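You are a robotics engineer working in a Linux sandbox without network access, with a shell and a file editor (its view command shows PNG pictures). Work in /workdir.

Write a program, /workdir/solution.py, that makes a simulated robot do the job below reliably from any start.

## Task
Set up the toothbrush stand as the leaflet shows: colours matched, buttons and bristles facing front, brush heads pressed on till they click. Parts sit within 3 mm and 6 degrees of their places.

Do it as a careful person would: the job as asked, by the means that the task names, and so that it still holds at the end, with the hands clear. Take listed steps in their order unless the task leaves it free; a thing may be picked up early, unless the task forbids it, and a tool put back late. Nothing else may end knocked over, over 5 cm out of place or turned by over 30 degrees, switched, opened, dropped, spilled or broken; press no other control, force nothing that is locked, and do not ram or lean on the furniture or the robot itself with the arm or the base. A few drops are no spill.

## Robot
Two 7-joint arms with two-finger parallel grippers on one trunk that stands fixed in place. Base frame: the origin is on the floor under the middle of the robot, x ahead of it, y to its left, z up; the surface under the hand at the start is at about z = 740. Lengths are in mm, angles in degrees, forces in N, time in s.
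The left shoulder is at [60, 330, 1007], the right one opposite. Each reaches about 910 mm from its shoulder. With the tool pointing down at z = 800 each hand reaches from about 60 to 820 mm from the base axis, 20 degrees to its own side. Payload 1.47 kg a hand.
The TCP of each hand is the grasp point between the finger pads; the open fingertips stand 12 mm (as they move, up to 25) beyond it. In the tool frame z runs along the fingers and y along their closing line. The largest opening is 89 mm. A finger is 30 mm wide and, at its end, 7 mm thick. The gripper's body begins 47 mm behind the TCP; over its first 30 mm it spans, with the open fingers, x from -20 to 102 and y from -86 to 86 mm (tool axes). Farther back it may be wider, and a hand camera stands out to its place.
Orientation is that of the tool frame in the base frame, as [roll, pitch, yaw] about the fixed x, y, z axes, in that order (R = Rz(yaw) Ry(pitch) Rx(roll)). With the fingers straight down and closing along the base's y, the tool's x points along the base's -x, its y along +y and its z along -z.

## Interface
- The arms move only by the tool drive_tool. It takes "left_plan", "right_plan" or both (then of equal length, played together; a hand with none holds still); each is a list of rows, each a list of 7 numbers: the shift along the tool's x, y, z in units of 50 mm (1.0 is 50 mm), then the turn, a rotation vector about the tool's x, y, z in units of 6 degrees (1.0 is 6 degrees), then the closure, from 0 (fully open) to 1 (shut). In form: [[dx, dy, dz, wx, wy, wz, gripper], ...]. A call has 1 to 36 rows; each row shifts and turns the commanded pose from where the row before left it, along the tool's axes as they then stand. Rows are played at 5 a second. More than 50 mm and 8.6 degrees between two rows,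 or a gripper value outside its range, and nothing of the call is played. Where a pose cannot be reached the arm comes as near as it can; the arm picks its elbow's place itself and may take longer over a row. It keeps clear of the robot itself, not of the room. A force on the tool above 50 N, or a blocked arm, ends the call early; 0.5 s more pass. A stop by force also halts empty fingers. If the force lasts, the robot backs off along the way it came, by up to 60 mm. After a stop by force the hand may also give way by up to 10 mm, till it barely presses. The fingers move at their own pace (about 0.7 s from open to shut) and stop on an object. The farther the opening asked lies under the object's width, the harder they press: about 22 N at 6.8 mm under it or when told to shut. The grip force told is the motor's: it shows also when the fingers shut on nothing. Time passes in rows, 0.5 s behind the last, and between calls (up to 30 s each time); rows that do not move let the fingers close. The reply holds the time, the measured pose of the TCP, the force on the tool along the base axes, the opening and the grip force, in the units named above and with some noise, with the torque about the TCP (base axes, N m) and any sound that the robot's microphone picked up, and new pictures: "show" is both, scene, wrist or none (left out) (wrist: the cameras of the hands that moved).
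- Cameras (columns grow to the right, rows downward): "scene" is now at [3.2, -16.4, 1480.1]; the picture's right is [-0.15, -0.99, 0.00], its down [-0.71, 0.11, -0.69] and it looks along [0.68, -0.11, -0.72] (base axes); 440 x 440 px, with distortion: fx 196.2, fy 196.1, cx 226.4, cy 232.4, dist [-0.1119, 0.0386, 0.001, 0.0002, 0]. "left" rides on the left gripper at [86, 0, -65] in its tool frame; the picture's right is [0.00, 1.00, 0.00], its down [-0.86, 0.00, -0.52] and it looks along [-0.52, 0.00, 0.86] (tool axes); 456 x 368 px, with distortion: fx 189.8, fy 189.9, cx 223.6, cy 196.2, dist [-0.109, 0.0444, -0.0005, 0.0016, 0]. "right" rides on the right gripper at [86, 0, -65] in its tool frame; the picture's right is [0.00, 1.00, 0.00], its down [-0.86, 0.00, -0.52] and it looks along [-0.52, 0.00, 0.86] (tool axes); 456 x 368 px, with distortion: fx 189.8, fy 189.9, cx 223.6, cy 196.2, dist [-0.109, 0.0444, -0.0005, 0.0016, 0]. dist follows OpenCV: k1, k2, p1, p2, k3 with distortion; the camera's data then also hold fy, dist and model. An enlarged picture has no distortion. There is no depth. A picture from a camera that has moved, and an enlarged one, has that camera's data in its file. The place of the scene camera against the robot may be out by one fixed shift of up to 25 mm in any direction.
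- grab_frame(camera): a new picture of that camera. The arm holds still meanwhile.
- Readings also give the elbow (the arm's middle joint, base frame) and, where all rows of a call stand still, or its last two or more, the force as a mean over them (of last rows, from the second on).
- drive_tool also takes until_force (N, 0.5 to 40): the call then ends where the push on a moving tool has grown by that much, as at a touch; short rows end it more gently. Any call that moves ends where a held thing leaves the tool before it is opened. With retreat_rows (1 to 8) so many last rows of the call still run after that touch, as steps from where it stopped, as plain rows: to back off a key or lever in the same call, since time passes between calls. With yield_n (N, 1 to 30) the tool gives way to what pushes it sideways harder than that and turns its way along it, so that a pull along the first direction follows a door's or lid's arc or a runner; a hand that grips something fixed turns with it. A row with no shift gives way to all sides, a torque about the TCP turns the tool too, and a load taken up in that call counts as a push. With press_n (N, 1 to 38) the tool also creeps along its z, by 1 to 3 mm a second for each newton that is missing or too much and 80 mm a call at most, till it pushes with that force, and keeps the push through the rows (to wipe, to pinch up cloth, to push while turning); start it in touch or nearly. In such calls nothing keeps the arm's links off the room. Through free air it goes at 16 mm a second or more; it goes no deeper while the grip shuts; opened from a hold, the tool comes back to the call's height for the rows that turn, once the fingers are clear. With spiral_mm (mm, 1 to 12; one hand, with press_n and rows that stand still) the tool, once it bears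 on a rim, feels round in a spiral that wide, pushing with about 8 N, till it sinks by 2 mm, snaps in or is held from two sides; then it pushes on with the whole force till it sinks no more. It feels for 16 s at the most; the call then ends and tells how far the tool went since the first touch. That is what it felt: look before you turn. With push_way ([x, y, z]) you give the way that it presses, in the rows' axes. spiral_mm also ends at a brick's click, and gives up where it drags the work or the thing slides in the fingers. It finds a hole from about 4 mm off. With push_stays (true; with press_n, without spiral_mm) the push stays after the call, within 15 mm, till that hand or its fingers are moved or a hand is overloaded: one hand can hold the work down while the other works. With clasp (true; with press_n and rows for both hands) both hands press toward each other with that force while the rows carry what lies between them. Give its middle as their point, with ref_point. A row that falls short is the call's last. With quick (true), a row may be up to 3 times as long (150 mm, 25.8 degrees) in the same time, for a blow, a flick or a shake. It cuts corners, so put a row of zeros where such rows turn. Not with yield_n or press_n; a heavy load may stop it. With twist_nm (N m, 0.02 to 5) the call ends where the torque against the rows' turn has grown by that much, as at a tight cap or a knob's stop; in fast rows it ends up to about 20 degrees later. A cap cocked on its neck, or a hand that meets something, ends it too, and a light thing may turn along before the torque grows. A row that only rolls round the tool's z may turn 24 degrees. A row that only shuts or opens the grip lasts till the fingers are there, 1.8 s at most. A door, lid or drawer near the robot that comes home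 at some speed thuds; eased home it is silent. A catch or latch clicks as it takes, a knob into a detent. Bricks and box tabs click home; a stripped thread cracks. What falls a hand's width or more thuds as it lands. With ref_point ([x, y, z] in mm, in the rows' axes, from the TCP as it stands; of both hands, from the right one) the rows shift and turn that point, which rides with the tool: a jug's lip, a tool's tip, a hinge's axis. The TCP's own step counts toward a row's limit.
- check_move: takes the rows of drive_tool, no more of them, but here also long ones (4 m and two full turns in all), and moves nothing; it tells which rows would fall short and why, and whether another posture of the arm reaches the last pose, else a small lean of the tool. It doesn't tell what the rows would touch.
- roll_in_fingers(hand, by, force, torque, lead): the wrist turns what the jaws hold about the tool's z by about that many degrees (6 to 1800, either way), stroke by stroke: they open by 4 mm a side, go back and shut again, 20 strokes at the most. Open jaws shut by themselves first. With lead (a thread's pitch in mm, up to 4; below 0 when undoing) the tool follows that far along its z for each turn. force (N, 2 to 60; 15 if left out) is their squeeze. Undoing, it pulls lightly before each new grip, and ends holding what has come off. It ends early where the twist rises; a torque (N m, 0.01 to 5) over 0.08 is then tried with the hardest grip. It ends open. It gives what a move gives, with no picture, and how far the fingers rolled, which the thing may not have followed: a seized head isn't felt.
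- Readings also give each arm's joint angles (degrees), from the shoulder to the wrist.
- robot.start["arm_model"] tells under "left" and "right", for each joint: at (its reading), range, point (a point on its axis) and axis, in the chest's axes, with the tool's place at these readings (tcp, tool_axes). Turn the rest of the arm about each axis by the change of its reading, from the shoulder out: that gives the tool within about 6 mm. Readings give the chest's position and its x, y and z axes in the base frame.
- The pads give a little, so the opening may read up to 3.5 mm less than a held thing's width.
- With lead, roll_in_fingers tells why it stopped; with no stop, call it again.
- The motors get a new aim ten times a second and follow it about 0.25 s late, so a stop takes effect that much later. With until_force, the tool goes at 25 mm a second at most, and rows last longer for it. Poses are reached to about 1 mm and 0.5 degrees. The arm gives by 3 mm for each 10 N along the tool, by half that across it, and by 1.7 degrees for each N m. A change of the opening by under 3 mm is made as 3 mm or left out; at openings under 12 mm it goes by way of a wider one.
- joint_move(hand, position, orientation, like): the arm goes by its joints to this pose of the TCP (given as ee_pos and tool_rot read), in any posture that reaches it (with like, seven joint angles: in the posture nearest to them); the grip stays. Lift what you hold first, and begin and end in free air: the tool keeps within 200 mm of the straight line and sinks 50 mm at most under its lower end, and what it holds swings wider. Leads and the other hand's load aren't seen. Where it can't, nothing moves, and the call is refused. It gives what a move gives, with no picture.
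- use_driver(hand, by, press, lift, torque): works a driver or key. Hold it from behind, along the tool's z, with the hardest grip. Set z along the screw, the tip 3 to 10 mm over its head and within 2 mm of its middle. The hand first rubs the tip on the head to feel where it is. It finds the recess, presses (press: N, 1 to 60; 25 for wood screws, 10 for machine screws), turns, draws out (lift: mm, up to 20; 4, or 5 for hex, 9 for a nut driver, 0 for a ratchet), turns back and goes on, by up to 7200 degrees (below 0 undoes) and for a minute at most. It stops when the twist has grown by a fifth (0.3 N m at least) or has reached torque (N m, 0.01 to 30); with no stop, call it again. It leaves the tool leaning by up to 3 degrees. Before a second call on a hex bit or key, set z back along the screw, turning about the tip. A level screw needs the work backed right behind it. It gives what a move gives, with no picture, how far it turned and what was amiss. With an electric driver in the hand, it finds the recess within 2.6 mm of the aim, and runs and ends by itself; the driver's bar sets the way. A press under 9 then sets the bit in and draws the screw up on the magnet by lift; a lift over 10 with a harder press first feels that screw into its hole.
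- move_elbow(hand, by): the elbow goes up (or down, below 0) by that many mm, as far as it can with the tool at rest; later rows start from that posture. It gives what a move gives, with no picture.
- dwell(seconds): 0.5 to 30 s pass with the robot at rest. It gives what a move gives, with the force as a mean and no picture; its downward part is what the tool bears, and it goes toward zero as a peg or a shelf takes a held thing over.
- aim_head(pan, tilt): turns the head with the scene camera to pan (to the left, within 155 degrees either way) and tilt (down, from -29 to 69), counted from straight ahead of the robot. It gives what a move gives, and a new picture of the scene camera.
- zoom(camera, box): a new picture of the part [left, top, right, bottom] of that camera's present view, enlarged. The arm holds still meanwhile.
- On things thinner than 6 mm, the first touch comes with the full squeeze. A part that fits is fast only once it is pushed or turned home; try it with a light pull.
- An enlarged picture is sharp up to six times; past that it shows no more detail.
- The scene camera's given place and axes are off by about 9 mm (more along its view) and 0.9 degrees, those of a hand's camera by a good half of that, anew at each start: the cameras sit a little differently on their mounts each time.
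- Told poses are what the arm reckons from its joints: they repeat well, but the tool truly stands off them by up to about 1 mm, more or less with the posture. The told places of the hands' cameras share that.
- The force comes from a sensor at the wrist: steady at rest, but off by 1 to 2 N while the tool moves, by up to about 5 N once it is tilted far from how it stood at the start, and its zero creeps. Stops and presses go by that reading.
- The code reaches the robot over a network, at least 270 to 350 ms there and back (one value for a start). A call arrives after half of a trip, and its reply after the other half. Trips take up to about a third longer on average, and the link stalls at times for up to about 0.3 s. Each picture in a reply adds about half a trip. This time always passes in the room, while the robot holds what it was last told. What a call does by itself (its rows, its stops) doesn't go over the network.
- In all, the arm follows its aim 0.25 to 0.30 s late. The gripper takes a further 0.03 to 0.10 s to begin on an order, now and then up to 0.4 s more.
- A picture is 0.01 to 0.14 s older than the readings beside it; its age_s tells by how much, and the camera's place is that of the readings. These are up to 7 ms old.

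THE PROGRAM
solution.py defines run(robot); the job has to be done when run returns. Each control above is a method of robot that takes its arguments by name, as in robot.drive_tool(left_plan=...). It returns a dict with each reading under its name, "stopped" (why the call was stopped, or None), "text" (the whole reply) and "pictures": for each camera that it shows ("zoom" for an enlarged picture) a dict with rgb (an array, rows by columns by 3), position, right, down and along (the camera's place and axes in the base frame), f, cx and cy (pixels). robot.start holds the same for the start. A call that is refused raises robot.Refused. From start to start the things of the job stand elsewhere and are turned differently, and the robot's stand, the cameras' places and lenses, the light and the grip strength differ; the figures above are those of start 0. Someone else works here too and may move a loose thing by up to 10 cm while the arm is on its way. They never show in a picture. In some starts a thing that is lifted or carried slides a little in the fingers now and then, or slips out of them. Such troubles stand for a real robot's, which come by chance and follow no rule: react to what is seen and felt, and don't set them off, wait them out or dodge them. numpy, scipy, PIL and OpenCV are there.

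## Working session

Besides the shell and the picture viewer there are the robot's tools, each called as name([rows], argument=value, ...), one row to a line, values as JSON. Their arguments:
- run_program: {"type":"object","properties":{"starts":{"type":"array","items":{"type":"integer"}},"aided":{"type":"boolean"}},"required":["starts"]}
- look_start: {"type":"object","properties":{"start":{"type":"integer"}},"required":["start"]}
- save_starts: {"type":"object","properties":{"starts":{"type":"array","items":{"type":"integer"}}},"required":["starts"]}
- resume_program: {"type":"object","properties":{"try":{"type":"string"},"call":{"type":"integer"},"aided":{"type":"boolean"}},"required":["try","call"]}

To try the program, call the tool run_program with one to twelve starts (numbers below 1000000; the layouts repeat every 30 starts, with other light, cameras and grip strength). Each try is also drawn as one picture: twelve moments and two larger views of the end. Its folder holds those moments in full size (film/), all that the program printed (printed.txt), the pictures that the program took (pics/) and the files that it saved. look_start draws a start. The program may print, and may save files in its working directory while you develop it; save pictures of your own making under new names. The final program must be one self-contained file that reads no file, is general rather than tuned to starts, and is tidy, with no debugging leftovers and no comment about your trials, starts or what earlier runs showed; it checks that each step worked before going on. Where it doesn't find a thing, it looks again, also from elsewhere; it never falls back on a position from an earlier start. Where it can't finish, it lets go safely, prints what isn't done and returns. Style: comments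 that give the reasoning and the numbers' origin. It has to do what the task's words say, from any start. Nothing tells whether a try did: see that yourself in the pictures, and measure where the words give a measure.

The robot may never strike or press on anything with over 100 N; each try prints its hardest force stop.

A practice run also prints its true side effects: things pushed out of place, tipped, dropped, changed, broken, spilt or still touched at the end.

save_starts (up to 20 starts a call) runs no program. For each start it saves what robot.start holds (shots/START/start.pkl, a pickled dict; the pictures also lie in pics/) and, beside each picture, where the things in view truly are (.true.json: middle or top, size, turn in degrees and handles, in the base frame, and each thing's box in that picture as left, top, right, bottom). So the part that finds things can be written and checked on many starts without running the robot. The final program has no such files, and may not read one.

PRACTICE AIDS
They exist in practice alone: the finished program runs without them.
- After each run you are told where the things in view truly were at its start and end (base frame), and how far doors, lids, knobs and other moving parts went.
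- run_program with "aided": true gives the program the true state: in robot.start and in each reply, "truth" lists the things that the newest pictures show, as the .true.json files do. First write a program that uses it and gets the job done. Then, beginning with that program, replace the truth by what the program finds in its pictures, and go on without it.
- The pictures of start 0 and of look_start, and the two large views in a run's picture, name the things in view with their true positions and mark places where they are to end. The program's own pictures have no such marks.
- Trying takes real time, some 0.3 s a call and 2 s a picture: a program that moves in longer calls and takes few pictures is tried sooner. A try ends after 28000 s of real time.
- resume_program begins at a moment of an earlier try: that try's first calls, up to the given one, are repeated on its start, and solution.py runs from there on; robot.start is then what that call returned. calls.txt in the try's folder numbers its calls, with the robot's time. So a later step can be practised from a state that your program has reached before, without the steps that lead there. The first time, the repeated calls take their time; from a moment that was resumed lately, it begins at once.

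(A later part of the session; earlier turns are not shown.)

```bash
cd /workdir; cat src/d_vision.py src/e_parts.py
```

```text
# ---------------------------------------------------------------- vision

# Each colour's hue, the half width of its hues, and the saturations between which it comes
# to count, once the stand is rendered white. The table's saturation stays under 0.2. The
# trays' is about 0.4, at a hue that the beaker shares.
COLOURS = {"pink": (332, 28, 0.16, 0.26), "blue": (221, 14, 0.2, 0.32), "green": (126, 27, 0.17, 0.28),
           "teal": (176, 15, 0.2, 0.32), "purple": (284, 26, 0.15, 0.28), "orange": (21, 8, 0.38, 0.68),
           "red": (6, 12, 0.35, 0.5), "tray": (26, 10, 0.16, 0.26)}


def sample(image, pixels):
    pixels = np.asarray(pixels, np.float32)
    flat = pixels.reshape(-1, 1, 2)
    # cv2.remap takes under 32768 rows at a time.
    out = [cv2.remap(image, flat[k:k + 30000], None, cv2.INTER_LINEAR, borderMode=cv2.BORDER_REPLICATE)
           for k in range(0, len(flat), 30000)]
    return np.concatenate(out).reshape(pixels.shape[:-1] + image.shape[2:])


class View:
    """A picture of a hand's camera, with the place it was taken from."""

    def __init__(self, picture, arm):
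        self.arm, self.tool = arm, arm.tool.copy()
        self.fingers = hand_pieces(round(arm.opening))[:5]           # with their links and the palm
        self.f, self.centre = picture["f"], np.array([picture["cx"], picture["cy"]])
        u, _, vt = np.linalg.svd(np.array([picture[k] for k in ("right", "down", "along")]).T)
        self.told = shift(*picture["position"])
        self.told[:3, :3] = u @ vt
        self.told = arm.bias @ self.told
        self.rgb = cv2.GaussianBlur((picture["rgb"] / arm.white / 255).astype(np.float32), (0, 0), 0.8)
        self.size = np.array(self.rgb.shape[1::-1])
        self.tone = np.log(self.rgb + 0.1)       # so that edges count alike in light and shade
        self.hsv = cv2.cvtColor(self.rgb, cv2.COLOR_RGB2HSV)
        self.maps = {}

    @property
    def camera(self):
        return self.told @ self.arm.mount

    def likeness(self, colour):
        """For each pixel, from 0 to 1, how much it looks like the colour."""
        if colour not in self.maps:
            hue, saturation, value = np.moveaxis(self.hsv, 2, 0)
            if colour == "any":
                like = np.full_like(hue, 0.5)
            elif colour in ("pale", "white"):        # white plastic, in light or shade
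                like = ramp(saturation, 0.5, 0.35) * ramp(value, 0.1, 0.2)
            elif colour == "dark":
                like = ramp(value, 0.45, 0.3)
            elif colour == "bright":     # lit white: much more blue light than table or tray
                blue = self.rgb[..., 2]
                like = self.likeness("pale") * ramp(blue / np.median(blue), 1.1, 1.5)
            elif colour == "near red":   # within 14 mm of red, at the distance of a survey
                like = cv2.dilate(self.likeness("red"), np.ones((int(28 * self.f / 330),) * 2))
            else:
                middle, spread, faint, full = COLOURS[colour]
                like = ramp(np.abs(wrap(hue - middle)), spread + 8, spread) * ramp(saturation, faint, full)
                like *= ramp(value, 0.05, 0.1)
            self.maps[colour] = like.astype(np.float32)
        return self.maps[colour]

    def pixels(self, points, pose=None):
        """Where points appear; pose takes them to the camera, by default from the base."""
        seen = carry(inverse(self.camera) if pose is None else pose, points)
        return seen[..., :2] / np.maximum(seen[..., 2:], 1) * self.f + self.centre

    def shows(self, pixels, border=3):
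        return ((pixels > border) & (pixels < self.size - 1 - border)).all(-1)

    def hidden(self, points, others):
        """Whether the fingers or other things lie between the camera and the points."""
        out = np.zeros(len(points), bool)
        for pieces, pose in [(self.fingers, self.tool)] + list(others):
            local = inverse(pose)
            eye = carry(local, self.camera[:3, 3])
            rays = carry(local, points) - eye
            for piece in pieces:
                out |= piece.entry(eye, rays) < 0.995
        return out

    def contrast(self, pixels, step, colours):
        """How well an outline at these pixels parts its colours from what is a step beyond."""
        inner, outer = pixels - step, pixels + step
        strength = norm(sample(self.tone, inner) - sample(self.tone, outer))
        return strength / (strength + 0.15) * self.colour_fit(inner, outer, colours)

    def colour_fit(self, inner, outer, colours):
        out = np.zeros(inner.shape[:-1])
        for colour in set(colours):
            like, own = self.likeness(colour), colours == colour
            if colour == "pale":         # the table is pale too, but darker
                same = ramp((sample(self.tone, inner[own]) - sample(self.tone, outer[own]))[..., 2], 0.1, 0)
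            else:
                same = sample(like, outer[own])
            out[own] = (0.1 + 0.9 * sample(like, inner[own])) * (1 - 0.6 * same)
        return out


class Outline:
    """The points of a shape that make its visible edges in a view, with the edges' outward
    normals in the picture, their colours and the pixels per mm there."""

    def __init__(self, pieces, pose, view, others=(), pitch=1.5):
        local = inverse(view.camera) @ pose
        points, normals, colours = [np.zeros((0, 3))], [np.zeros((0, 2))], []
        for piece in pieces:
            if not piece.colour or carry(local, piece.points)[:, 2].min() < 10:
                continue
            flat = view.pixels(piece.points, local).astype(np.float32)
            loop = cv2.convexHull(flat, returnPoints=False)[:, 0]
            loop = np.append(loop, loop[0])
            sides = np.diff(flat[loop], axis=0)
            run = np.append(0, np.cumsum(norm(sides)))
            gap = max(3.0, pitch * view.f / carry(local, piece.middle)[2])
            at = np.arange(gap / 2, run[-1], gap)
            side = sides[np.searchsorted(run, at) - 1]
            points.append(np.stack([np.interp(at, run, axis) for axis in piece.points[loop].T], 1))
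            normals.append(side[:, ::-1] * [1, -1] / norm(side)[:, None])
            colours += [piece.colour] * len(at)
        points, normals, colours = np.vstack(points), np.vstack(normals), np.array(colours, object)

        # An edge shows unless, just outside it, the shape is nearer or has the same colour.
        depth = carry(local, points)[:, 2]
        eye = inverse(local)[:3, 3]
        rays = points + 0.4 * normals @ local[:2, :3] - eye
        entries = np.array([piece.entry(eye, rays) for piece in pieces])
        beyond = np.array([piece.colour for piece in pieces], object)[entries.argmin(0)]
        first = entries.min(0)
        keep = np.isinf(first) | ((first > 1 - 1.0 / depth) & (beyond != colours))
        self.whole = keep.sum()
        keep &= view.shows(view.pixels(points, local))
        keep &= ~view.hidden(carry(pose, points + 0.8 * normals @ local[:2, :3]), others)
        self.points, self.normals, self.colours = points[keep], normals[keep], colours[keep]
        self.scale = view.f / depth[keep]
        self.local, self.view = local, view

    def edges(self, reach):
        """The four likeliest edges within reach of each point: offsets in mm and scores."""
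        view, count = self.view, len(self.points)
        span = np.ceil(min(reach * self.scale.max(), 60) + 3)
        steps = np.arange(-span, span + 0.1, 0.5)
        pixels = view.pixels(self.points, self.local)[:, None]
        normals = self.normals[:, None]
        line = pixels + steps[:, None] * normals
        tangent = normals[..., ::-1] * [1, -1]
        # Edges lie where the light itself, not its logarithm, changes fastest.
        profile = sum(sample(view.rgb, line + k * tangent) for k in (-1.5, 0, 1.5)) / 3
        slope = norm(gaussian_filter1d(profile, 1.6, axis=1, order=1, mode="nearest"))
        before, here, after = slope[:, :-2], slope[:, 1:-1], slope[:, 2:]
        peaks = (here > before) & (here >= after) & view.shows(line[:, 1:-1], 1)
        score = peaks * view.contrast(line[:, 1:-1], 2.5 * normals, self.colours)
        score *= here / (here + 0.004)
        offset = steps[1:-1] + 0.25 * (before - after) / np.minimum(before - 2 * here + after, -1e-9)
        best = np.arange(count)[:, None], np.argsort(-score, axis=1)[:, :4]
        return np.where(peaks, offset, 0)[best] / self.scale[:, None], score[best]


def adjust(pieces, views, place, spreads, reach, others=(), pitch=1.5, worth=15):
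    """Finds the parameters for which the shape's outline lies on the pictures' edges.
    place(parameters, view) is the shape's pose as that view's camera has it; the spreads
    say how far each parameter may be from zero. Edges first attract from `reach` mm away,
    then from ever nearer. Neighbouring points err alike, so a view counts as only `worth`
    of them. Also returns the share of the outline that has found an edge."""
    spreads = np.array(spreads, float)
    values = np.zeros(len(spreads))
    found = 0.0
    for pull in np.geomspace(reach, 0.35, max(2, int(np.log2(reach / 0.35) + 1.5))):
        slopes, offsets, scores, blurs, whole = [], [], [], [], 0
        for view in views:
            outline = Outline(pieces, place(values, view), view, others, pitch)
            whole += outline.whole
            if len(outline.points) < 4:
                continue
            to_camera = inverse(view.camera)
            start = view.pixels(outline.points, outline.local)
            moved = [view.pixels(outline.points, to_camera @ place(values + 0.01 * unit, view)) - start
                     for unit in np.eye(len(values))]
            slopes.append((np.array(moved) * outline.normals).sum(-1).T / 0.01 / outline.scale[:, None])
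            offset, score = outline.edges(2.5 * pull)
            offsets.append(offset)
            scores.append(score)
            blurs.append(0.6 / outline.scale)
        if not slopes:
            return values, 0.0
        slope, offset, score, blur = map(np.concatenate, (slopes, offsets, scores, blurs))
        change = np.zeros(len(values))
        width = np.hypot(pull, blur)
        for _ in range(6):
            share = score * np.exp(-0.5 * ((offset - (slope @ change)[:, None]) / width[:, None]) ** 2)
            total = share.sum(1)
            target = (share * offset).sum(1) / (total + 1e-9)
            weight = total / (total + 0.1) / width ** 2 * min(1, worth * len(slopes) / len(slope))
            change = np.linalg.solve((slope.T * weight) @ slope + np.diag(spreads ** -2.0),
                                     (slope.T * weight) @ target - values / spreads ** 2)
        values = values + change
        near = np.abs(offset - (slope @ change)[:, None]) < 1.5 * width[:, None]
        found = ramp((score * near).max(1), 0.06, 0.2).sum() / max(len(score), 0.25 * whole, 15)
    return values, found


def fit(pieces, pose, views, spreads, reach, others=(), about=None):
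    """The pose near a guess that fits the views, and how well. The spreads are along and
    about the axes of the frame `about`, by default level ones through the shape's origin."""
    about = shift(*pose[:3, 3]) if about is None else about
    rest = inverse(about) @ pose
    values, found = adjust(pieces, views, lambda six, _: about @ nudge(six) @ rest, spreads, reach, others)
    return about @ nudge(values) @ rest, found


def match(pieces, pose, offsets, views, slack, others=()):
    """How well the outline fits the views, to within `slack` mm, at each offset from a pose."""
    total, count, whole = np.zeros(len(offsets)), 0, 0
    for view in views:
        outline = Outline(pieces, pose, view, others, pitch=2 * slack)
        whole += outline.whole
        if len(outline.points):
            pixels = view.pixels(carry(pose, outline.points)[:, None] + offsets)
            step = (outline.normals * np.maximum(slack * outline.scale, 1.5)[:, None])[:, None]
            total += (view.contrast(pixels, step, outline.colours) * view.shows(pixels)).sum(0)
            count += len(pixels)
    return total / max(count, 0.4 * whole, 1)


def level_grid(xs, ys, pitch):
    xs, ys = (np.arange(low, high + pitch / 2, pitch) for low, high in (xs, ys))
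    return np.stack(np.meshgrid(xs, ys, [0.0]), -1).reshape(-1, 3)


def showing(colour, points, views, others):
    """Whether points have a colour in at least half of the views that see them."""
    votes = np.array([view.shows(pixels) & (sample(view.likeness(colour), pixels) > 0.3)
                      for view in views for pixels in [view.pixels(points)]])
    some = np.flatnonzero(votes.any(0))
    seen = np.array([view.shows(view.pixels(points[some])) & ~view.hidden(points[some], others) for view in views])
    return some[(votes[:, some] & seen).sum(0) >= np.maximum(seen.sum(0) / 2, 1)]


def search(pieces, keys, rests, places, views, others=(), slack=2.0):
    """Candidate poses of a shape, best first. Each resting pose is tried at each of the
    level places where its key points, (colour, point) pairs, show their colours."""
    results, by_height = [], {}
    for rest in rests:
        x, y, z = carry(rest, keys[0][1])
        if round(z) not in by_height:
            by_height[round(z)] = places[showing(keys[0][0], places + z * UP, views, others)]
        left = by_height[round(z)] - [x, y, 0]
        for colour, point in keys[1:]:
            if len(left):
                left = left[showing(colour, left + carry(rest, point), views, others)]
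        # The outline hardly changes within a cell, so it is worked out once for each.
        cells, index = np.unique(np.round(left / 50), axis=0, return_inverse=True)
        for k in range(len(cells)):
            group = left[index.ravel() == k]
            middle = group.mean(0)
            scores = match(pieces, shift(*middle) @ rest, group - middle, views, slack, others)
            results.append((scores.max(), shift(*group[scores.argmax()]) @ rest))
    return [pose for _, pose in sorted(results, key=lambda result: -result[0])]

# ---------------------------------------------------------------- parts

UPRIGHT = 20.0           # a part that leans less than this is gripped as if it stood


def lies(pose):
    """Whether a part is neither upright nor upside down."""
    return UPRIGHT < lean_of(pose) < 135


def heading_of(pose):
    """Where the axis of a lying part points, or else where its back faces."""
    axis = pose[:3, 2 if lies(pose) else 0]
    return np.degrees(np.arctan2(axis[1], axis[0]))


class Part:
    """A part's shape, how it is gripped, where it belongs and where it was last seen."""

    keys = ()            # (colour, point) pairs that show in any picture of the part
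    seen = 0.6           # the share of its outline that must fit for it to count as seen
    seen_fallen = 0.6    # the same where it may lie anyhow, so that more things resemble it
    period = 360         # the turn after which it looks the same; 0 for a round part
    alike = 360          # the turn after which it is in its place again
    askew = 4.5          # the largest error of heading that is let pass
    lookalikes = ()      # turns after which its outline is nearly the same
    rests = ()           # when it lies: (roll about its axis, rise of that axis) pairs
    contact = (0, 0, 0)  # where the fingers take it
    waists = ()          # how far up its axis they can take it otherwise, the best first
    bite = 10.0          # how far the fingertips reach past that point
    width = 0.0          # what the opening reads when it is held
    leeway = 14.0        # how much wider the fingers open to go round it
    grips = {}           # the tool's headings relative to it, each with a cost
    way = -UP            # the direction in which it goes home, in the stand's frame
    travel = HOLE_DEPTH  # how far it goes from the first possible touch
    push = 4.0           # the force at which that move ends
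    excess = 2.5         # how far past its place it is sent, so that it surely bears
    slack = 7.0          # stopped within this of its place, it is past the rim
    proud = 7.0          # seen to stand off by less than this, it is surely home
    play = 0.4           # how far it can shift sideways in its place
    # The offsets to aim at, one after the other, as long as it is stopped at the rim. Here x
    # is the way the camera looks, along which it measures least well.
    tries = [(0, 0, 0)] + [(side * x, side * y, 0) for x, y in ((0.8, 0), (0, 0.8), (1.2, 1), (1.2, -1), (1.8, 0), (0, 1.6))
                           for side in (1, -1)]
    socketed = False     # on its tray, a socket may hide its foot
    shown = 0            # the heading from which a camera sees it best in its place
    side = 1             # the side of the stand on which to look for it first

    def __init__(self, name, pieces, home, base=None, host=None):
        self.name, self.pieces = name, pieces
        self.home = home         # in the stand's frame
        self.base = base         # the part that must be in place before it
        self.host = host         # the part that it goes over
        self.head = None         # the brush head on it
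        self.hood = None         # the hood on it
        self.pose = None
        self.sure = False        # it was at that pose when last looked at
        self.found = 0.0         # the share of its outline that fitted then
        self.faced = False       # its heading is settled
        self.latched = False     # its catch has been heard
        self.done = False
        self.upset = False       # it may have fallen over
        self.hemmed = False      # it cannot be taken home from where it stands
        self.failed = []         # the tool's poses in the grips that did not work
        self.points = np.vstack([piece.points for piece in pieces])
        self.cloud = np.vstack([piece.skin(4.0) for piece in pieces])
        self.height = self.points[:, 2].max()
        self.middle = (self.points.min(0) + self.points.max(0)) / 2

    def bases(self):
        """The parts that must be in place before it, from the lowest up."""
        return self.base.bases() + [self.base] if self.base else []

    def headings(self, step):
        return np.arange(0, self.period or 1, step)

    def standing(self, step=20):
        """Upright poses over the origin, on a surface at height zero."""
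        return [turn(z=yaw) for yaw in self.headings(step)]

    def fallen(self):
        """The other poses in which it can come to rest. Longer parts need finer turns."""
        step = 360 / np.ceil(np.pi * max(self.height, 50) / 8)
        poses = [turn(z=yaw) @ turn(y=90 - rise) @ turn(z=roll)
                 for roll, rise in self.rests for yaw in np.arange(0, 360, step)]
        return [self.grounded(pose) for pose in poses]

    def propped(self):
        """Poses in which a socket, a rim or another part holds one end up."""
        step = np.degrees(30 / max(self.height, 50))                 # its ends move by 15 mm
        poses = [turn(z=yaw) @ turn(y=lean) for lean in np.arange(step, 115, step) if abs(lean - 90) > 3
                 for yaw in np.linspace(0, 360, int(360 / step * np.sin(np.radians(lean))), endpoint=False)]
        return [self.grounded(pose) for pose in poses]

    def grounded(self, pose):
        """The pose moved so that the middle is over the origin and the lowest point at zero."""
        x, y, _ = carry(pose, self.middle)
        return shift(-x, -y, -carry(pose, self.points)[:, 2].min()) @ pose

    def face(self, views, others):
        """Settles the heading, where fitting alone could stop at a wrong one. Returns False
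        if the views do not tell."""
        poses = [fit(self.pieces, self.pose @ turn(z=yaw), views, (2, 2, 1, 0.1, 0.1, 15), 2, others)[0]
                 for yaw in self.lookalikes]
        self.pose = max(poses, key=lambda pose: match(self.pieces, pose, np.zeros((1, 3)), views, 0.5, others)[0],
                        default=self.pose)
        return True

    def end_up(self, views, others):
        """Settles which end is the top, where the outline leaves that open."""

    def flip(self):
        self.pose = self.pose @ shift(z=self.height) @ turn(x=180)

    def patch(self, view, points, normal, others):
        """The pixels of those surface points that face the camera and are not hidden."""
        points, normal = carry(self.pose, points), self.pose[:3, :3] @ normal
        sight = view.camera[:3, 3] - points
        pixels = view.pixels(points)
        return pixels[(sight @ normal > 0.3 * norm(sight)) & view.shows(pixels) & ~view.hidden(points, others)]


ANY_GRIP = {yaw: 0.0 for yaw in range(0, 360, 15)}


class Pan(Part):
    keys = (("teal", (-12, 0, 12)), ("teal", (30, 60, 5)), ("teal", (30, -60, 5)))
    seen = 0.48                                          # its walls mirror the tray
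    contact, bite, width = (-19.5, 0, 8), 5.5, 18.1      # the tab; the fingers clear the wall
    grips = {0: 0.0, 180: 1.0}
    proud = 2.2
    way, travel, push, excess, slack = np.array([1.0, 0.0, 0.0]), 64.0, 4.0, 1.0, 2.0
    # The slot is 1.2 mm higher and 2.6 mm wider than the pan.
    tries = [(0, y, z) for y in (0, 0.8, -0.8) for z in (0.4, -0.3, 1.1, -1.0)]
    side = -1

    def standing(self, step=4):
        return super().standing(step)


class Tube(Part):
    keys = (("near red", (0, 0, 15)), ("pale", (0, 0, 110)))
    period, rests, socketed, side = 180, ((0, -7),), True, -1
    contact, waists, width, leeway = (0, 0, 96), (45, 10, 70, 96), 13.4, 22.0
    grips = {90: 0.0, 270: 0.0}                          # flat faces, which fixes its heading

    def face(self, views, others):
        """The label is on the front only; its print makes that face uneven in tone."""
        ys, zs = (grid.ravel() for grid in np.meshgrid(np.arange(-9, 9.1), np.arange(50, 95.1)))
        votes = []
        for side in (-1, 1):
            points = np.c_[side * np.interp(zs, (55, 90), (11, 6)), ys, zs]
            for view in views:
                pixels = self.patch(view, points, np.array([side, 0, 0.12]), others)
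                if len(pixels) > 0.7 * len(points):
                    tone = view.tone[..., 1]
                    print_share = np.mean(sample(cv2.GaussianBlur(tone, (0, 0), 4) - tone, pixels) > 0.06)
                    votes.append(-side * np.clip(print_share - 0.06, -0.06, 0.1))
        if sum(votes) < -0.03 or (sum(votes) < 0 and not self.faced):
            self.pose = self.pose @ turn(z=180)
        return abs(sum(votes)) > 0.03


class Timer(Part):
    keys = (("purple", (0, 0, 76)),)
    period, rests, socketed, side = 0, ((0, 0),), True, -1
    contact, waists, bite, width = (0, 0, 76), (70, 14, 82, 4), 9.0, 23.8
    grips = ANY_GRIP

    def end_up(self, views, others):
        """The reddish sand is in the lower bulb. It shows only from the side; a timer that
        has landed on an end has fallen straight."""
        redness = 0.0
        for view in views if lean_of(self.pose) > UPRIGHT else ():
            for z, sign in ((26, 1), (60, -1)):
                tone = sample(view.tone, view.pixels(carry(self.pose, oval(z, 2, 2)))).mean(0)
                redness += sign * (tone[0] - tone[1])
        if redness < 0:
            self.flip()


class Beaker(Part):
    keys = (("orange", (0, 0, 20)), ("orange", (0, 0, 60)))
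    period, rests, side = 0, ((0, -3),), -1
    contact, waists, width, leeway = (0, 0, 55), (45, 20), 52.0, 18.0
    grips = ANY_GRIP
    travel, slack, proud, play = 9.0, 4.5, 5.0, 1.0

    def fallen(self):
        return super().fallen() + [self.grounded(turn(x=180))]


class Handle(Part):
    rests, socketed, askew = ((0, 0),), True, 3.5
    contact, width = (0, 0, 101), 26.0                   # the palm then clears the shaft
    waists = (60, 35, 10, 101)                           # the pads stay clear of the button
    # Within 35 degrees of front or back the pads miss the button. From the front, the
    # camera can check the heading in the hand.
    grips = {side + yaw: side / 120 + abs(yaw) / 60 for side in (0, 180) for yaw in range(-30, 31, 10)}

    def __init__(self, colour):
        home = shift(0, HANDLE_HOLES[colour], -HOLE_DEPTH)
        super().__init__(colour + " handle", handle_shape(colour), home)
        self.keys = ((colour, (0, 0, 115)), (colour, (0, 0, 25)))

    def standing(self, step=90):
        return super().standing(step)

    def face(self, views, others):
        """Turns the pose to where the white panel is, or else to the side not yet seen."""
        angles = np.arange(0, 360, 5)
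        total, count = np.zeros(len(angles)), np.zeros(len(angles))
        for k, angle in enumerate(angles):
            normal = turn(z=angle)[:3, :3] @ [-1, 0, 0]
            for view in views:
                pixels = self.patch(view, 13.5 * normal + np.outer(np.arange(50, 78, 3), UP), normal, others)
                if len(pixels):
                    total[k] += (1 - sample(view.likeness(self.pieces[0].colour), pixels)).sum()
                    count[k] += len(pixels)
        white = gaussian_filter1d((total + 0.3) / (count + 1), 3, mode="wrap")
        angle = wrap(angles[white.argmax()])
        if not self.faced or (white.max() > 0.55 and abs(angle) > 10):
            self.pose = self.pose @ turn(z=angle)
        return white.max() > 0.55


class Ring(Part):
    period, seen, seen_fallen = 0, 0.66, 0.72
    contact, waists, bite, width, leeway = (0, 0, 2.5), (2.5,), 2.5, 17.3, 16.0
    grips = {yaw: 1.5 * (yaw % 90 > 0) for yaw in ANY_GRIP}          # square to the tray it stays level
    # The collar stops it 5 mm short. Past that, the fingertips may meet the handle 3 mm short.
    travel, push, slack, proud = 24.0, 3.0, 3.8, 3.5

    def __init__(self, colour, handle):
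        super().__init__(colour + " name ring", ring_shape(colour), handle.home @ shift(z=130), handle, handle)
        self.keys = ((colour, (6.8, 0, 5)), (colour, (-6.8, 0, 5)))

    def fallen(self):
        return [self.grounded(turn(z=yaw) @ turn(y=lean)) for yaw in range(0, 360, 30) for lean in (35, 90)]


class Head(Part):
    keys = (("bright", (0, 0, 69)), ("pale", (0, 0, 15)))
    lookalikes, seen_fallen = range(0, 360, 45), 0.75
    rests = ((0, -3), (90, -1), (180, 3), (270, -1))
    waists = (20, 5, 60)
    contact, bite, width = (-2, 0, 60), 12.0, 10.8       # across the plate, which fixes its heading
    grips, shown = {180: 0.0, 0: 2.0}, 180               # from the back it shows against the table
    travel, push, slack, proud = 19.0, 3.0, 2.5, 3.5

    def __init__(self, colour, ring):
        super().__init__(colour + " handle's brush head", head_shape(), ring.home @ shift(z=5), ring, ring.host)
        self.host.head = self

    def standing(self, step=60):
        return super().standing(step)


class Hood(Part):
    period, alike, lookalikes = 180, 180, (0, 90)
    rests, seen_fallen = ((0, 0), (90, 0)), 0.72
    contact, waists, bite, width = (0, 0, 19), (14,), 5.5, 17.6      # the fingertips stay above the tray's pegs
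    grips = {180: 0.0, 0: 0.5, 90: 1.0, 270: 1.0}
    travel, push, proud, play, askew = 21.5, 3.0, 4.0, 0.8, 5.5

    def __init__(self, colour, head):
        super().__init__(colour + " hood", hood_shape(colour), head.home @ shift(-3.8, 0, 50.4), head, head)
        self.keys = ((colour, (0, 0, 12)),)
        head.hood = self

    def end_up(self, views, others):
        """The open end is darker in its middle than on its 1.8 mm rim, by about 0.6 in tone.
        Shadows and gleams on the closed end make up to 0.25."""
        votes = []
        for z, sign in ((0, 1), (self.height, -1)):
            for view in views:
                middle, rim = (self.patch(view, oval(z - 0.1 * sign, *size), -sign * UP, others)
                               for size in ((3, 3), (8.4, 7.2)))
                if min(len(middle), len(rim)) > 20:
                    darkness = np.median(sample(view.tone, rim)[:, 1]) - np.median(sample(view.tone, middle)[:, 1])
                    votes.append(sign * np.clip(darkness - 0.35, -0.3, 0.3))
        if sum(votes) < 0:
            self.flip()


def all_parts():
    """In the leaflet's order. Of each three, the one farthest from the left arm comes first."""
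    parts = [Pan("drip pan", pan_shape(), shift(-30, 0, 746.3 - STAND_TOP)),
             Tube("paste tube", tube_shape(), shift(*TUBE_HOLE, -HOLE_DEPTH)),
             Timer("sand timer", timer_shape(), shift(*TIMER_HOLE, -HOLE_DEPTH)),
             Beaker("beaker", beaker_shape(), shift(*BOSS))]
    colours = ("green", "pink", "blue")
    parts += [Handle(colour) for colour in colours]
    for kind in (Ring, Head, Hood):
        parts += [kind(colour, base) for colour, base in zip(colours, parts[-3:])]
    return parts
```

```bash
cd /workdir; cat src/f_scene.py src/g_find.py
```

```text
# ---------------------------------------------------------------- the scene: moving in it

RIMS = 757.0             # the trays' rims, sockets and pedestals reach no higher
CRUISE = 945.0           # from this height the fingers clear a handle, wherever it has been put


class Scene:
    """What is known to stand where, and moves that keep clear of it."""

    def __init__(self, robot):
        self.robot = robot
        self.arms = [Arm(robot, "right"), Arm(robot, "left")]
        self.parts = all_parts()
        self.top = stand_top()
        self.stand = None
        self.stand_sure = True        # nothing suggests that it has moved
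        self.fixed = np.vstack([STAND_BODY.skin(8.0), self.top[-1].skin(5.0), LEAFLET.skin(15.0)])

    def placed(self, but=()):
        return [part for part in self.parts if part.sure and part not in but]

    def others(self, *but):
        """What can hide a part from a camera."""
        things = [(part.pieces, part.pose) for part in self.placed(but)]
        return things + [([STAND_BODY, LEAFLET], self.stand)]

    def cloud(self, *but):
        return np.vstack([carry(self.stand, self.fixed)]
                         + [carry(part.pose, part.cloud) for part in self.placed(but)])

    @staticmethod
    def room(pieces, pose, cloud):
        """The gap between pieces and a cloud of points, up to 30 mm; below 0 they overlap."""
        local = carry(inverse(pose), cloud)
        corners = np.vstack([piece.points for piece in pieces])
        gap = 30.0
        local = local[((local > corners.min(0) - gap) & (local < corners.max(0) + gap)).all(1)]
        for piece in pieces:
            near = local[norm(local - piece.middle) < piece.radius + gap]
            if len(near):
                gap = min(gap, (near @ piece.faces[:, :3].T + piece.faces[:, 3]).max(1).min())
        return gap

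    @staticmethod
    def lowest(pieces, pose):
        return min(carry(pose, piece.points)[:, 2].min() for piece in pieces)

    def route(self, arm, goal, low=False):
        """Up, across and down to the goal. A low route crosses as low as is clear and rises
        only before the stand, so that a part that slips falls little."""
        start = arm.aim
        cloud = self.cloud(arm.load)
        hand = hand_pieces(round(arm.opening))

        def clear(pose):
            solids = [(hand, pose)]
            if arm.load:
                solids += [(arm.load.pieces, shift(z=-sag) @ pose @ arm.held) for sag in (arm.sag, 0)]
            return arm.stretch(pose) > FOLDED and all(
                self.lowest(*solid) > RIMS + 3 and self.room(*solid, cloud) > 9 for solid in solids)

        def crossing(z, ahead, lane):
            first, last = (placed_at(pose, (*pose[:2, 3], max(z, pose[2, 3]))) for pose in (start, goal))
            x, y, _ = goal[:3, 3] - ahead * self.stand[:3, 0]
            between = [placed_at(first, (along, lane, z)) for along in (first[0, 3], x) if lane]
            between += [placed_at(last, (x, y, height)) for height in (z, last[2, 3]) if low]
            return [first, *between, last]

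        if low or norm(start[:2, 3] - goal[:2, 3]) < 25:
            bottom = min(start[2, 3], goal[2, 3])
        else:
            bottom = max(start[2, 3], goal[2, 3]) if arm.load else CRUISE
        # Lanes to the front: where the part is now, and between the stand and the tray.
        middle, side = self.stand[1, 3], np.sign(start[1, 3] - self.stand[1, 3])
        lanes = (None, start[1, 3], middle + 150 * side, middle + 190 * side)
        ways = list(itertools.product((0, 45, 80, 125), lanes)) if low else [(0, None)]
        for z in np.arange(bottom, 1200, 12.0):
            for way in ways:
                corners = crossing(z, *way)
                poses = (pose for a, b in zip(corners[::-1], corners[-2::-1]) for pose in [a] + arm.path(a, b, 15.0))
                if all(map(clear, poses)):
                    return corners + [goal]
        raise Setback("no clear way")

    def busy_arm(self):
        return max(self.arms, key=lambda arm: norm(arm.tool[:3, 3] - arm.park[:3, 3]))

    def make_way(self, arm):
        for other in self.arms:
            if other is not arm and norm(other.tool[:3, 3] - other.park[:3, 3]) > 20:
                self.follow(other, self.route(other, other.park))

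    def travel(self, arm, goal):
        self.make_way(arm)
        for attempt in range(3):
            # Once the upper arm has rolled by 75 degrees, the shoulder soon meets a limit.
            if attempt == 2 or (abs(arm.joints[2]) > 75 and not arm.load):
                self.straighten(arm)
            route = self.route(arm, goal, low=bool(arm.load) and attempt == 0)
            if arm.can_follow(*route):
                break
        else:
            raise Setback("out of reach")
        # Where the hand has little room on its way down, it feels its way.
        hand, cloud = hand_pieces(round(arm.opening)), self.cloud(arm.load)
        descent = arm.path(route[-2], goal, 15.0)
        loose = list(itertools.takewhile(lambda pose: self.room(hand, pose, cloud) > 6, descent))
        self.follow(arm, route[:-1] + loose[-1:], step=22 if arm.load else 40)
        if len(loose) < len(descent):
            self.follow(arm, [goal], step=5, until_force=6)

    def straighten(self, arm):
        self.follow(arm, self.route(arm, arm.park))
        arm.straighten()

    def follow(self, arm, route, **options):
        stopped = arm.move(*route, **options)
        if stopped:
            self.stand_sure &= DROPPED in stopped                    # anything else may have been a knock
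            raise Setback(stopped)

    def view_of(self, arm, point, distance, yaw, slant=0):
        """A tool pose whose camera looks at a point from a distance, with about that heading
        and tilt. The point lies 18 degrees off the tool's axis, well clear of the fingers."""
        cloud = self.cloud()
        options = []
        for swing, tilt, extra in itertools.product(range(-180, 180, 15), range(-45, 46, 15), (0, 60, 120)):
            pose = shift(*point) @ facing(yaw + swing, tilt) @ turn(y=-18) @ shift(z=-distance - extra)
            pose = pose @ turn(y=18) @ shift(*-np.array(CAMERA_PLACE))
            options.append((arm.strain(pose) + abs(swing) / 30 + abs(tilt - slant) / 30 + extra / 60, pose))
        for cost, pose in sorted(options, key=lambda option: option[0]):
            hand = hand_pieces(round(arm.opening))
            if cost < np.inf and self.lowest(hand, pose) > RIMS + 25 and all(
                    self.room(hand, shift(z=up) @ pose, cloud) > 15 for up in (0, 40, 80, 120)):
                return pose
        raise Setback("no place to look from")

    def observe(self, arm, points, distance, yaw, slant=0, margin=10.0):
        points = np.array(points, float)
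        self.travel(arm, self.view_of(arm, (points.min(0) + points.max(0)) / 2, distance, yaw, slant))
        return arm.look(points, margin)

    def find_stand(self, arm):
        """Looks over the table from on high until the stand's top is made out. Returns its pose."""
        keys = [("bright", spot) for spot in PLAIN_SPOTS]
        rests = [shift(z=STAND_TOP) @ turn(z=yaw) for yaw in range(-45, 46, 3)]
        middle = [(400, -230, STAND_TOP), (400, 260, STAND_TOP), (720, 0, STAND_TOP)]
        for x, y, field in ((420, 60, middle), (420, -60, None), (380, 250, None)):
            self.follow(arm, [shift(x, y * arm.sign, 1100) @ facing(10 * arm.sign)])
            views = [arm.look(field)]
            for pose in search(self.top, keys, rests, level_grid((300, 780), (-450, 300), 3), views, slack=3)[:1]:
                pose, found = fit(self.top, pose, views, (10, 10, 10, 1, 1, 4), 5)
                if found > 0.55:
                    return shift(*pose[:2, 3], STAND_TOP) @ turn(z=yaw_of(pose))
        raise Setback("the stand is not in sight")

    def look_at_stand(self, arm):
        """The stand is light enough to slide. Follows it, with all that is on it."""
        for lost in (False, True):
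            if lost:
                self.follow(arm, [placed_at(arm.aim, (*arm.aim[:2, 3], 1100))])
                self.move_stand(self.find_stand(arm))
            view = self.observe(arm, carry(self.stand, STAND_BODY.points), 240, 10 * arm.sign, slant=30)
            others = [(part.pieces, part.pose) for part in self.placed() if not isinstance(part, Pan)]
            stand, found = fit(self.top, self.stand, [view], (12, 12, 0.01, 0.01, 0.01, 3), 12, others)
            if found > 0.5:
                self.move_stand(stand)
                return view
        raise Setback("the stand is not clear in the picture")

    def move_stand(self, stand):
        for part in self.parts:
            if part.done:
                part.pose = stand @ inverse(self.stand) @ part.pose
        self.stand, self.stand_sure = stand, True

    def calibrate(self, arm, first):
        """Fits the camera's mount and the stand's place together. Opposite headings tell a
        shifted camera from a shifted stand, two distances tell a tilted camera from a
        shifted one, and a sideways move tells a rolled camera from a turned stand."""
        corners = carry(self.stand, self.top[0].points)
        middle = corners.mean(0)
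        views = []
        for distance, yaw, aside in ((290, 180, 0), (190, 180, 0), (280, 15, 150), (280, 15, -40), (170, 15, 0)):
            point = middle + [0, aside * arm.sign, 0]
            self.travel(arm, self.view_of(arm, point, distance, yaw * arm.sign))
            views.append(arm.look(corners, 8))
            white = np.median(sample(views[-1].rgb, views[-1].pixels(carry(self.stand, PLAIN_SPOTS))), axis=0)
            arm.white = arm.white * (white / white.mean()) ** (1 / len(views))       # a running mean
        stand = self.stand

        def place(values, view):
            return view.camera @ inverse(nudge(values[6:])) @ inverse(view.camera) @ stand @ nudge(values[:6])

        spreads = (10, 10, 0.01, 0.01, 0.01, 3) + (6, 6, 6, 0.6, 0.6, 0.6)
        values, found = adjust(self.top, views, place, spreads, 12, pitch=3, worth=200)
        if found < 0.7:
            raise Setback("the stand is not clear in the pictures")
        arm.mount = arm.mount @ nudge(values[6:])
        if first:
            self.stand = stand @ nudge(values[:6])
        else:
            arm.bias = stand @ inverse(nudge(values[:6])) @ inverse(stand)
            arm.tool, arm.aim = arm.bias @ arm.tool, arm.bias @ arm.aim
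        arm.centre()
        arm.closure = 0.0


# ---------------------------------------------------------------- the scene: finding the parts

SOCKETS = [box(None, (-2000, 2000), (-2000, 2000), (700, RIMS))], np.eye(4)
KINDS = "standing", "fallen", "propped"          # of resting poses, the likeliest first


def apart(a, b, point=(0, 0, 0)):
    """How far a point moves between two poses, and by how much they differ in turn."""
    return norm(carry(a, point) - carry(b, point)), norm(rotation_of(inverse(a) @ b))


class Finder(Scene):
    def screens(self, part, pose):
        """What can hide the part in that pose."""
        standing = part.socketed and lean_of(pose) < UPRIGHT and TABLE + 1.5 < pose[2, 3] < RIMS - 5
        return self.others(part) + [SOCKETS] * int(standing)

    def way(self, part):
        return self.stand[:3, :3] @ part.way

    def short_of_seat(self, part, pose):
        """How far the part has yet to go in, or inf if it is not in line with its seat."""
        off = self.seat(part)[:3, 3] - pose[:3, 3]
        along = off @ self.way(part)
        return along if norm(np.cross(off, self.way(part))) < 3.5 and along > -8 and lean_of(pose) < 8 else np.inf

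    def has_entered(self, part, pose):
        return self.short_of_seat(part, pose) < part.travel - 2

    def is_seated(self, part):
        return part.latched or (part.sure and self.short_of_seat(part, part.pose) < part.proud)

    def heading_error(self, part, pose):
        return wrap(yaw_of(pose) - yaw_of(self.stand), part.alike) if part.period else 0.0

    def at_home(self, part):
        return self.is_seated(part) and abs(self.heading_error(part, part.pose)) < part.askew

    def measure(self, part, pose, views, reach=4.0, rise=2.0, tipped=False):
        """Fits a part near a pose, with the freedom that its support leaves it."""
        spin = 0.01 if not part.period else 4.0 if part.done else 10.0
        pieces, about, seat = part.pieces, pose, self.seat(part)
        if lean_of(pose) > UPRIGHT:
            spreads, about = (4, 4, rise, 6, 6, spin), placed_at(pose, carry(pose, part.middle))
        elif lean_of(pose) > 5 or not self.has_entered(part, pose):  # on a level surface, or caught askew
            spreads = (4, 4, rise, *[6 if tipped or lean_of(pose) > 1 else 0.05] * 2, spin)
        elif isinstance(part, Pan):                                  # in its slot only the tab shows
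            pose = about = shift(*-self.short_of_seat(part, pose) * self.way(part)) @ seat
            pieces, spreads = pieces[1:], (4, 0.5, 0.3, 0.05, 0.05, 0.3)
        else:                                                        # a seat keeps it upright
            z = pose[2, 3] if pose[2, 3] > seat[2, 3] + part.proud else seat[2, 3]
            pose = about = shift(*seat[:2, 3], z) @ turn(z=yaw_of(pose))
            spreads = (part.play, part.play, 3, 0.2, 0.2, spin)
        return fit(pieces, pose, views, spreads, reach, self.screens(part, pose), about)

    def confirm(self, part, views, reach=4.0):
        pose, found = self.measure(part, part.pose, views, reach)
        # In its seat a part is expected, and it borders on things of its own colour.
        seen = found > (0.42 if self.has_entered(part, pose) else part.seen)
        if seen:
            part.pose, part.found = pose, found
        part.sure = seen or part.latched
        return part.sure

    def seek(self, part, views, centre, radius, kind):
        """Searches the views around a point for the part in one kind of resting pose. The freer
        the kind, the more easily it fits by chance, so the more it must gain on an earlier find."""
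        slack, gain = {"standing": (2.0, 0.0), "fallen": (2.0, 0.05), "propped": (4.0, 0.12)}[kind]
        count = int(2 * slack) if radius > 100 else 10
        places = level_grid(*[(middle - radius, middle + radius) for middle in centre[:2]], slack)
        local = carry(inverse(self.stand), places)
        on_stand = (np.abs(local[:, 0] - 34) < 64) & (np.abs(local[:, 1]) < 115)
        levels = [((TABLE + TRAY) / 2, places[~on_stand]), (STAND_TOP, places[on_stand])]
        if isinstance(part, Ring):
            levels.append((PEDESTAL, places[~on_stand]))
        starts = []
        for z, spots in levels:
            rests = [shift(z=z) @ rest for rest in getattr(part, kind)()]
            if len(spots) and rests:
                ranked = search(part.pieces, part.keys, rests, spots, views, self.screens(part, rests[0]), slack)
                starts += [pose for pose in ranked[:40] if self.is_free(part, pose, 2 * slack)][:count]

        def settled(pose):
            return self.measure(part, pose, views, reach=12, rise=4, tipped=True)[0]

        if kind == "propped":
            starts = [settled(pose) for pose in starts + [part.pose] if pose is not None]
        elif kind == "standing" and part.upset:                      # in its seat, or caught at the mouth
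            seat = self.seat(part)
            starts += [seat, settled(shift(*-part.travel / 2 * self.way(part)) @ seat @ turn(y=6))]
        best = part.found + gain if part.sure else part.seen if kind == "standing" else part.seen_fallen
        for start in starts:
            pose, found = self.measure(part, start, views)
            if found > best and self.is_free(part, pose, 3):
                best = part.found = found
                part.pose, part.sure, part.faced = pose, True, False

    def is_free(self, part, pose, slack):
        """Whether neither the stand nor another part is known to take up that room. At its
        seat a part cannot be too deep: that is how a bare handle's top passes for a ring."""
        off = pose[:3, 3] - self.seat(part)[:3, 3]
        if norm(off) < part.travel + 5 and lean_of(pose) < 45:
            return off @ self.way(part) < slack - 0.5
        if isinstance(part, Ring) and norm(off[:2]) < 25:            # so does the mark around the handle
            return False
        solids = [(other.pieces, other.pose) for other in self.placed([part])]
        if not (part.socketed and lean_of(pose) < 45):               # else it may stand in another's hole
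            solids.append(([STAND_BODY], self.stand))
        return all(self.room(*solid, carry(pose, part.cloud)) > -slack for solid in solids)

    def seat(self, part, stand=None):
        """The part's place: on its host where that stands now, or else on the stand."""
        stand = self.stand if stand is None else stand
        if part.host is None or not part.host.done:
            return stand @ part.home
        return part.host.pose @ inverse(part.host.home) @ part.home

    def survey(self, x, y, again=0):
        """Looks at the table around a point of the stand's frame from three sides, other
        ones each time it is asked again, and brings the loose parts' places up to date."""
        centre = carry(self.stand, (x, y, 0))
        arm = self.arms[int(centre[1] > 0)]
        corners = [centre + (i * 140, j * 140, z - STAND_TOP) for i in (-1, 1) for j in (-1, 1) for z in (TABLE, 790)]
        views = [self.observe(arm, corners, 330, (yaw + 45 * again) * arm.sign, margin=0)
                 for yaw in (20, 110, 200)]
        self.take_stock(views, centre)

    def take_stock(self, views, centre):
        loose = [part for part in self.parts if not part.done]
        for part in loose:
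            if part.sure and np.abs(part.pose[:2, 3] - centre[:2]).max() < 150 and not self.confirm(part, views):
                part.upset = True
        # Tall parts first: once known, they explain what they hide of the others.
        missing = sorted((part for part in loose if not part.sure), key=lambda part: -part.height)
        for kind in KINDS:
            for part in missing:
                if not part.sure and (part.upset or kind == "standing"):
                    self.seek(part, views, centre, 200, kind)
                    self.face(part, views)

    def face(self, part, views):
        if part.sure and lean_of(part.pose) < UPRIGHT:
            part.faced |= part.face(views, self.screens(part, part.pose))

    def ground(self, part, view):
        """One view leaves the distance vague, so the part is put on the level it stands on
        and fitted there. The colour around its foot tells the tray from the table."""
        bottom = self.lowest(part.pieces, part.pose)
        foot = carry(part.pose, part.cloud)
        foot = foot[foot[:, 2] < bottom + 4]
        outward = foot - foot.mean(0)
        around = foot + 6 * outward / (norm(outward)[:, None] + 1e-6)
        pixels = view.pixels(around)
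        pixels = pixels[view.shows(pixels) & ~view.hidden(around, self.others())]
        on_table = len(pixels) and sample(view.likeness("tray"), pixels).mean() < 0.3
        levels = [TABLE] if on_table else [TRAY] + [PEDESTAL] * isinstance(part, Ring)
        level = min(levels + [STAND_TOP], key=lambda z: abs(z - bottom))
        if abs(level - bottom) < 6 and not self.has_entered(part, part.pose):
            part.pose = self.measure(part, shift(z=level - bottom) @ part.pose, [view], reach=3.0, rise=0.1)[0]

    def close_look(self, part):
        """Looks at one part obliquely, from either end, to settle what a survey left open. If it
        may have fallen, a third view from the side tells its height from its length."""
        points = carry(part.pose, part.points)
        arm = self.arms[int(points[0, 1] > 0)]
        views = [self.observe(arm, points, 150 + part.height / 2, heading_of(part.pose) + yaw, 15, 20)
                 for yaw in ((0, 90, 180) if part.upset else (0, 180))]
        if part.upset or not self.confirm(part, views):
            part.sure = False
            for kind in KINDS:
                if not part.sure or part.found < 0.95:
                    self.seek(part, views, points.mean(0), 30, kind)
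            if part.sure:
                part.end_up(views, self.screens(part, part.pose))
        self.face(part, views)
        if not (part.sure and self.confirm(part, views)):
            raise Setback("it is no longer where it was")
        part.upset, part.faced = False, lean_of(part.pose) < UPRIGHT

    def check(self, part):
        """Looks at a part on the stand again, and from a second side if it seems out of place."""
        before, views = part.pose, []
        points = carry(before, part.pieces[1].points if isinstance(part, Pan) else part.points)
        arm = self.busy_arm()
        for yaw in (0, 40 * arm.sign):
            heading = yaw_of(self.stand) + part.shown + yaw
            views.append(self.observe(arm, points, 150 + part.height / 2, heading, slant=15))
            part.pose = before
            if self.confirm(part, views) and isinstance(part, Handle):
                self.face(part, views)
                self.confirm(part, views)
            if self.at_home(part):
                break

    def all_in_place(self, arm, centre):
        """Whether the loose parts around a point still stand where they were last seen."""
        near = [part for part in self.placed() if not part.done and norm(part.pose[:2, 3] - centre[:2]) < 170]
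        view = arm.look(np.vstack([carry(part.pose, part.points) for part in near]), 8)
        for part in near:
            outline = Outline(part.pieces, part.pose, view, self.screens(part, part.pose))
            if len(outline.points) > 0.6 * outline.whole and self.measure(part, part.pose, [view], 3.0)[1] < 0.4:
                return False
        return True

    def survey_near(self, point, again=0):
        self.survey(*np.clip(carry(inverse(self.stand), point)[:2], (-90, -480), (20, 480)), again)

    def find(self, part):
        """Surveys first where the part was last, then ever farther from there."""
        areas = [(-10, 290), (-10, -290), (-70, 0), (-100, 480), (-100, -480), (170, 420), (170, -420)]
        last = carry(self.stand, (-10, 290 * part.side, 0)) if part.pose is None else part.pose[:3, 3]
        areas.sort(key=lambda area: norm(carry(self.stand, (*area, 0))[:2] - last[:2]))
        for again in range(2):
            for area in [None] + areas:
                try:
                    self.survey(*area, again) if area else self.survey_near(last, again)
                except Setback:
                    continue
                if part.sure:
                    return
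                part.upset = True
        raise Lost("it is nowhere to be seen")
```

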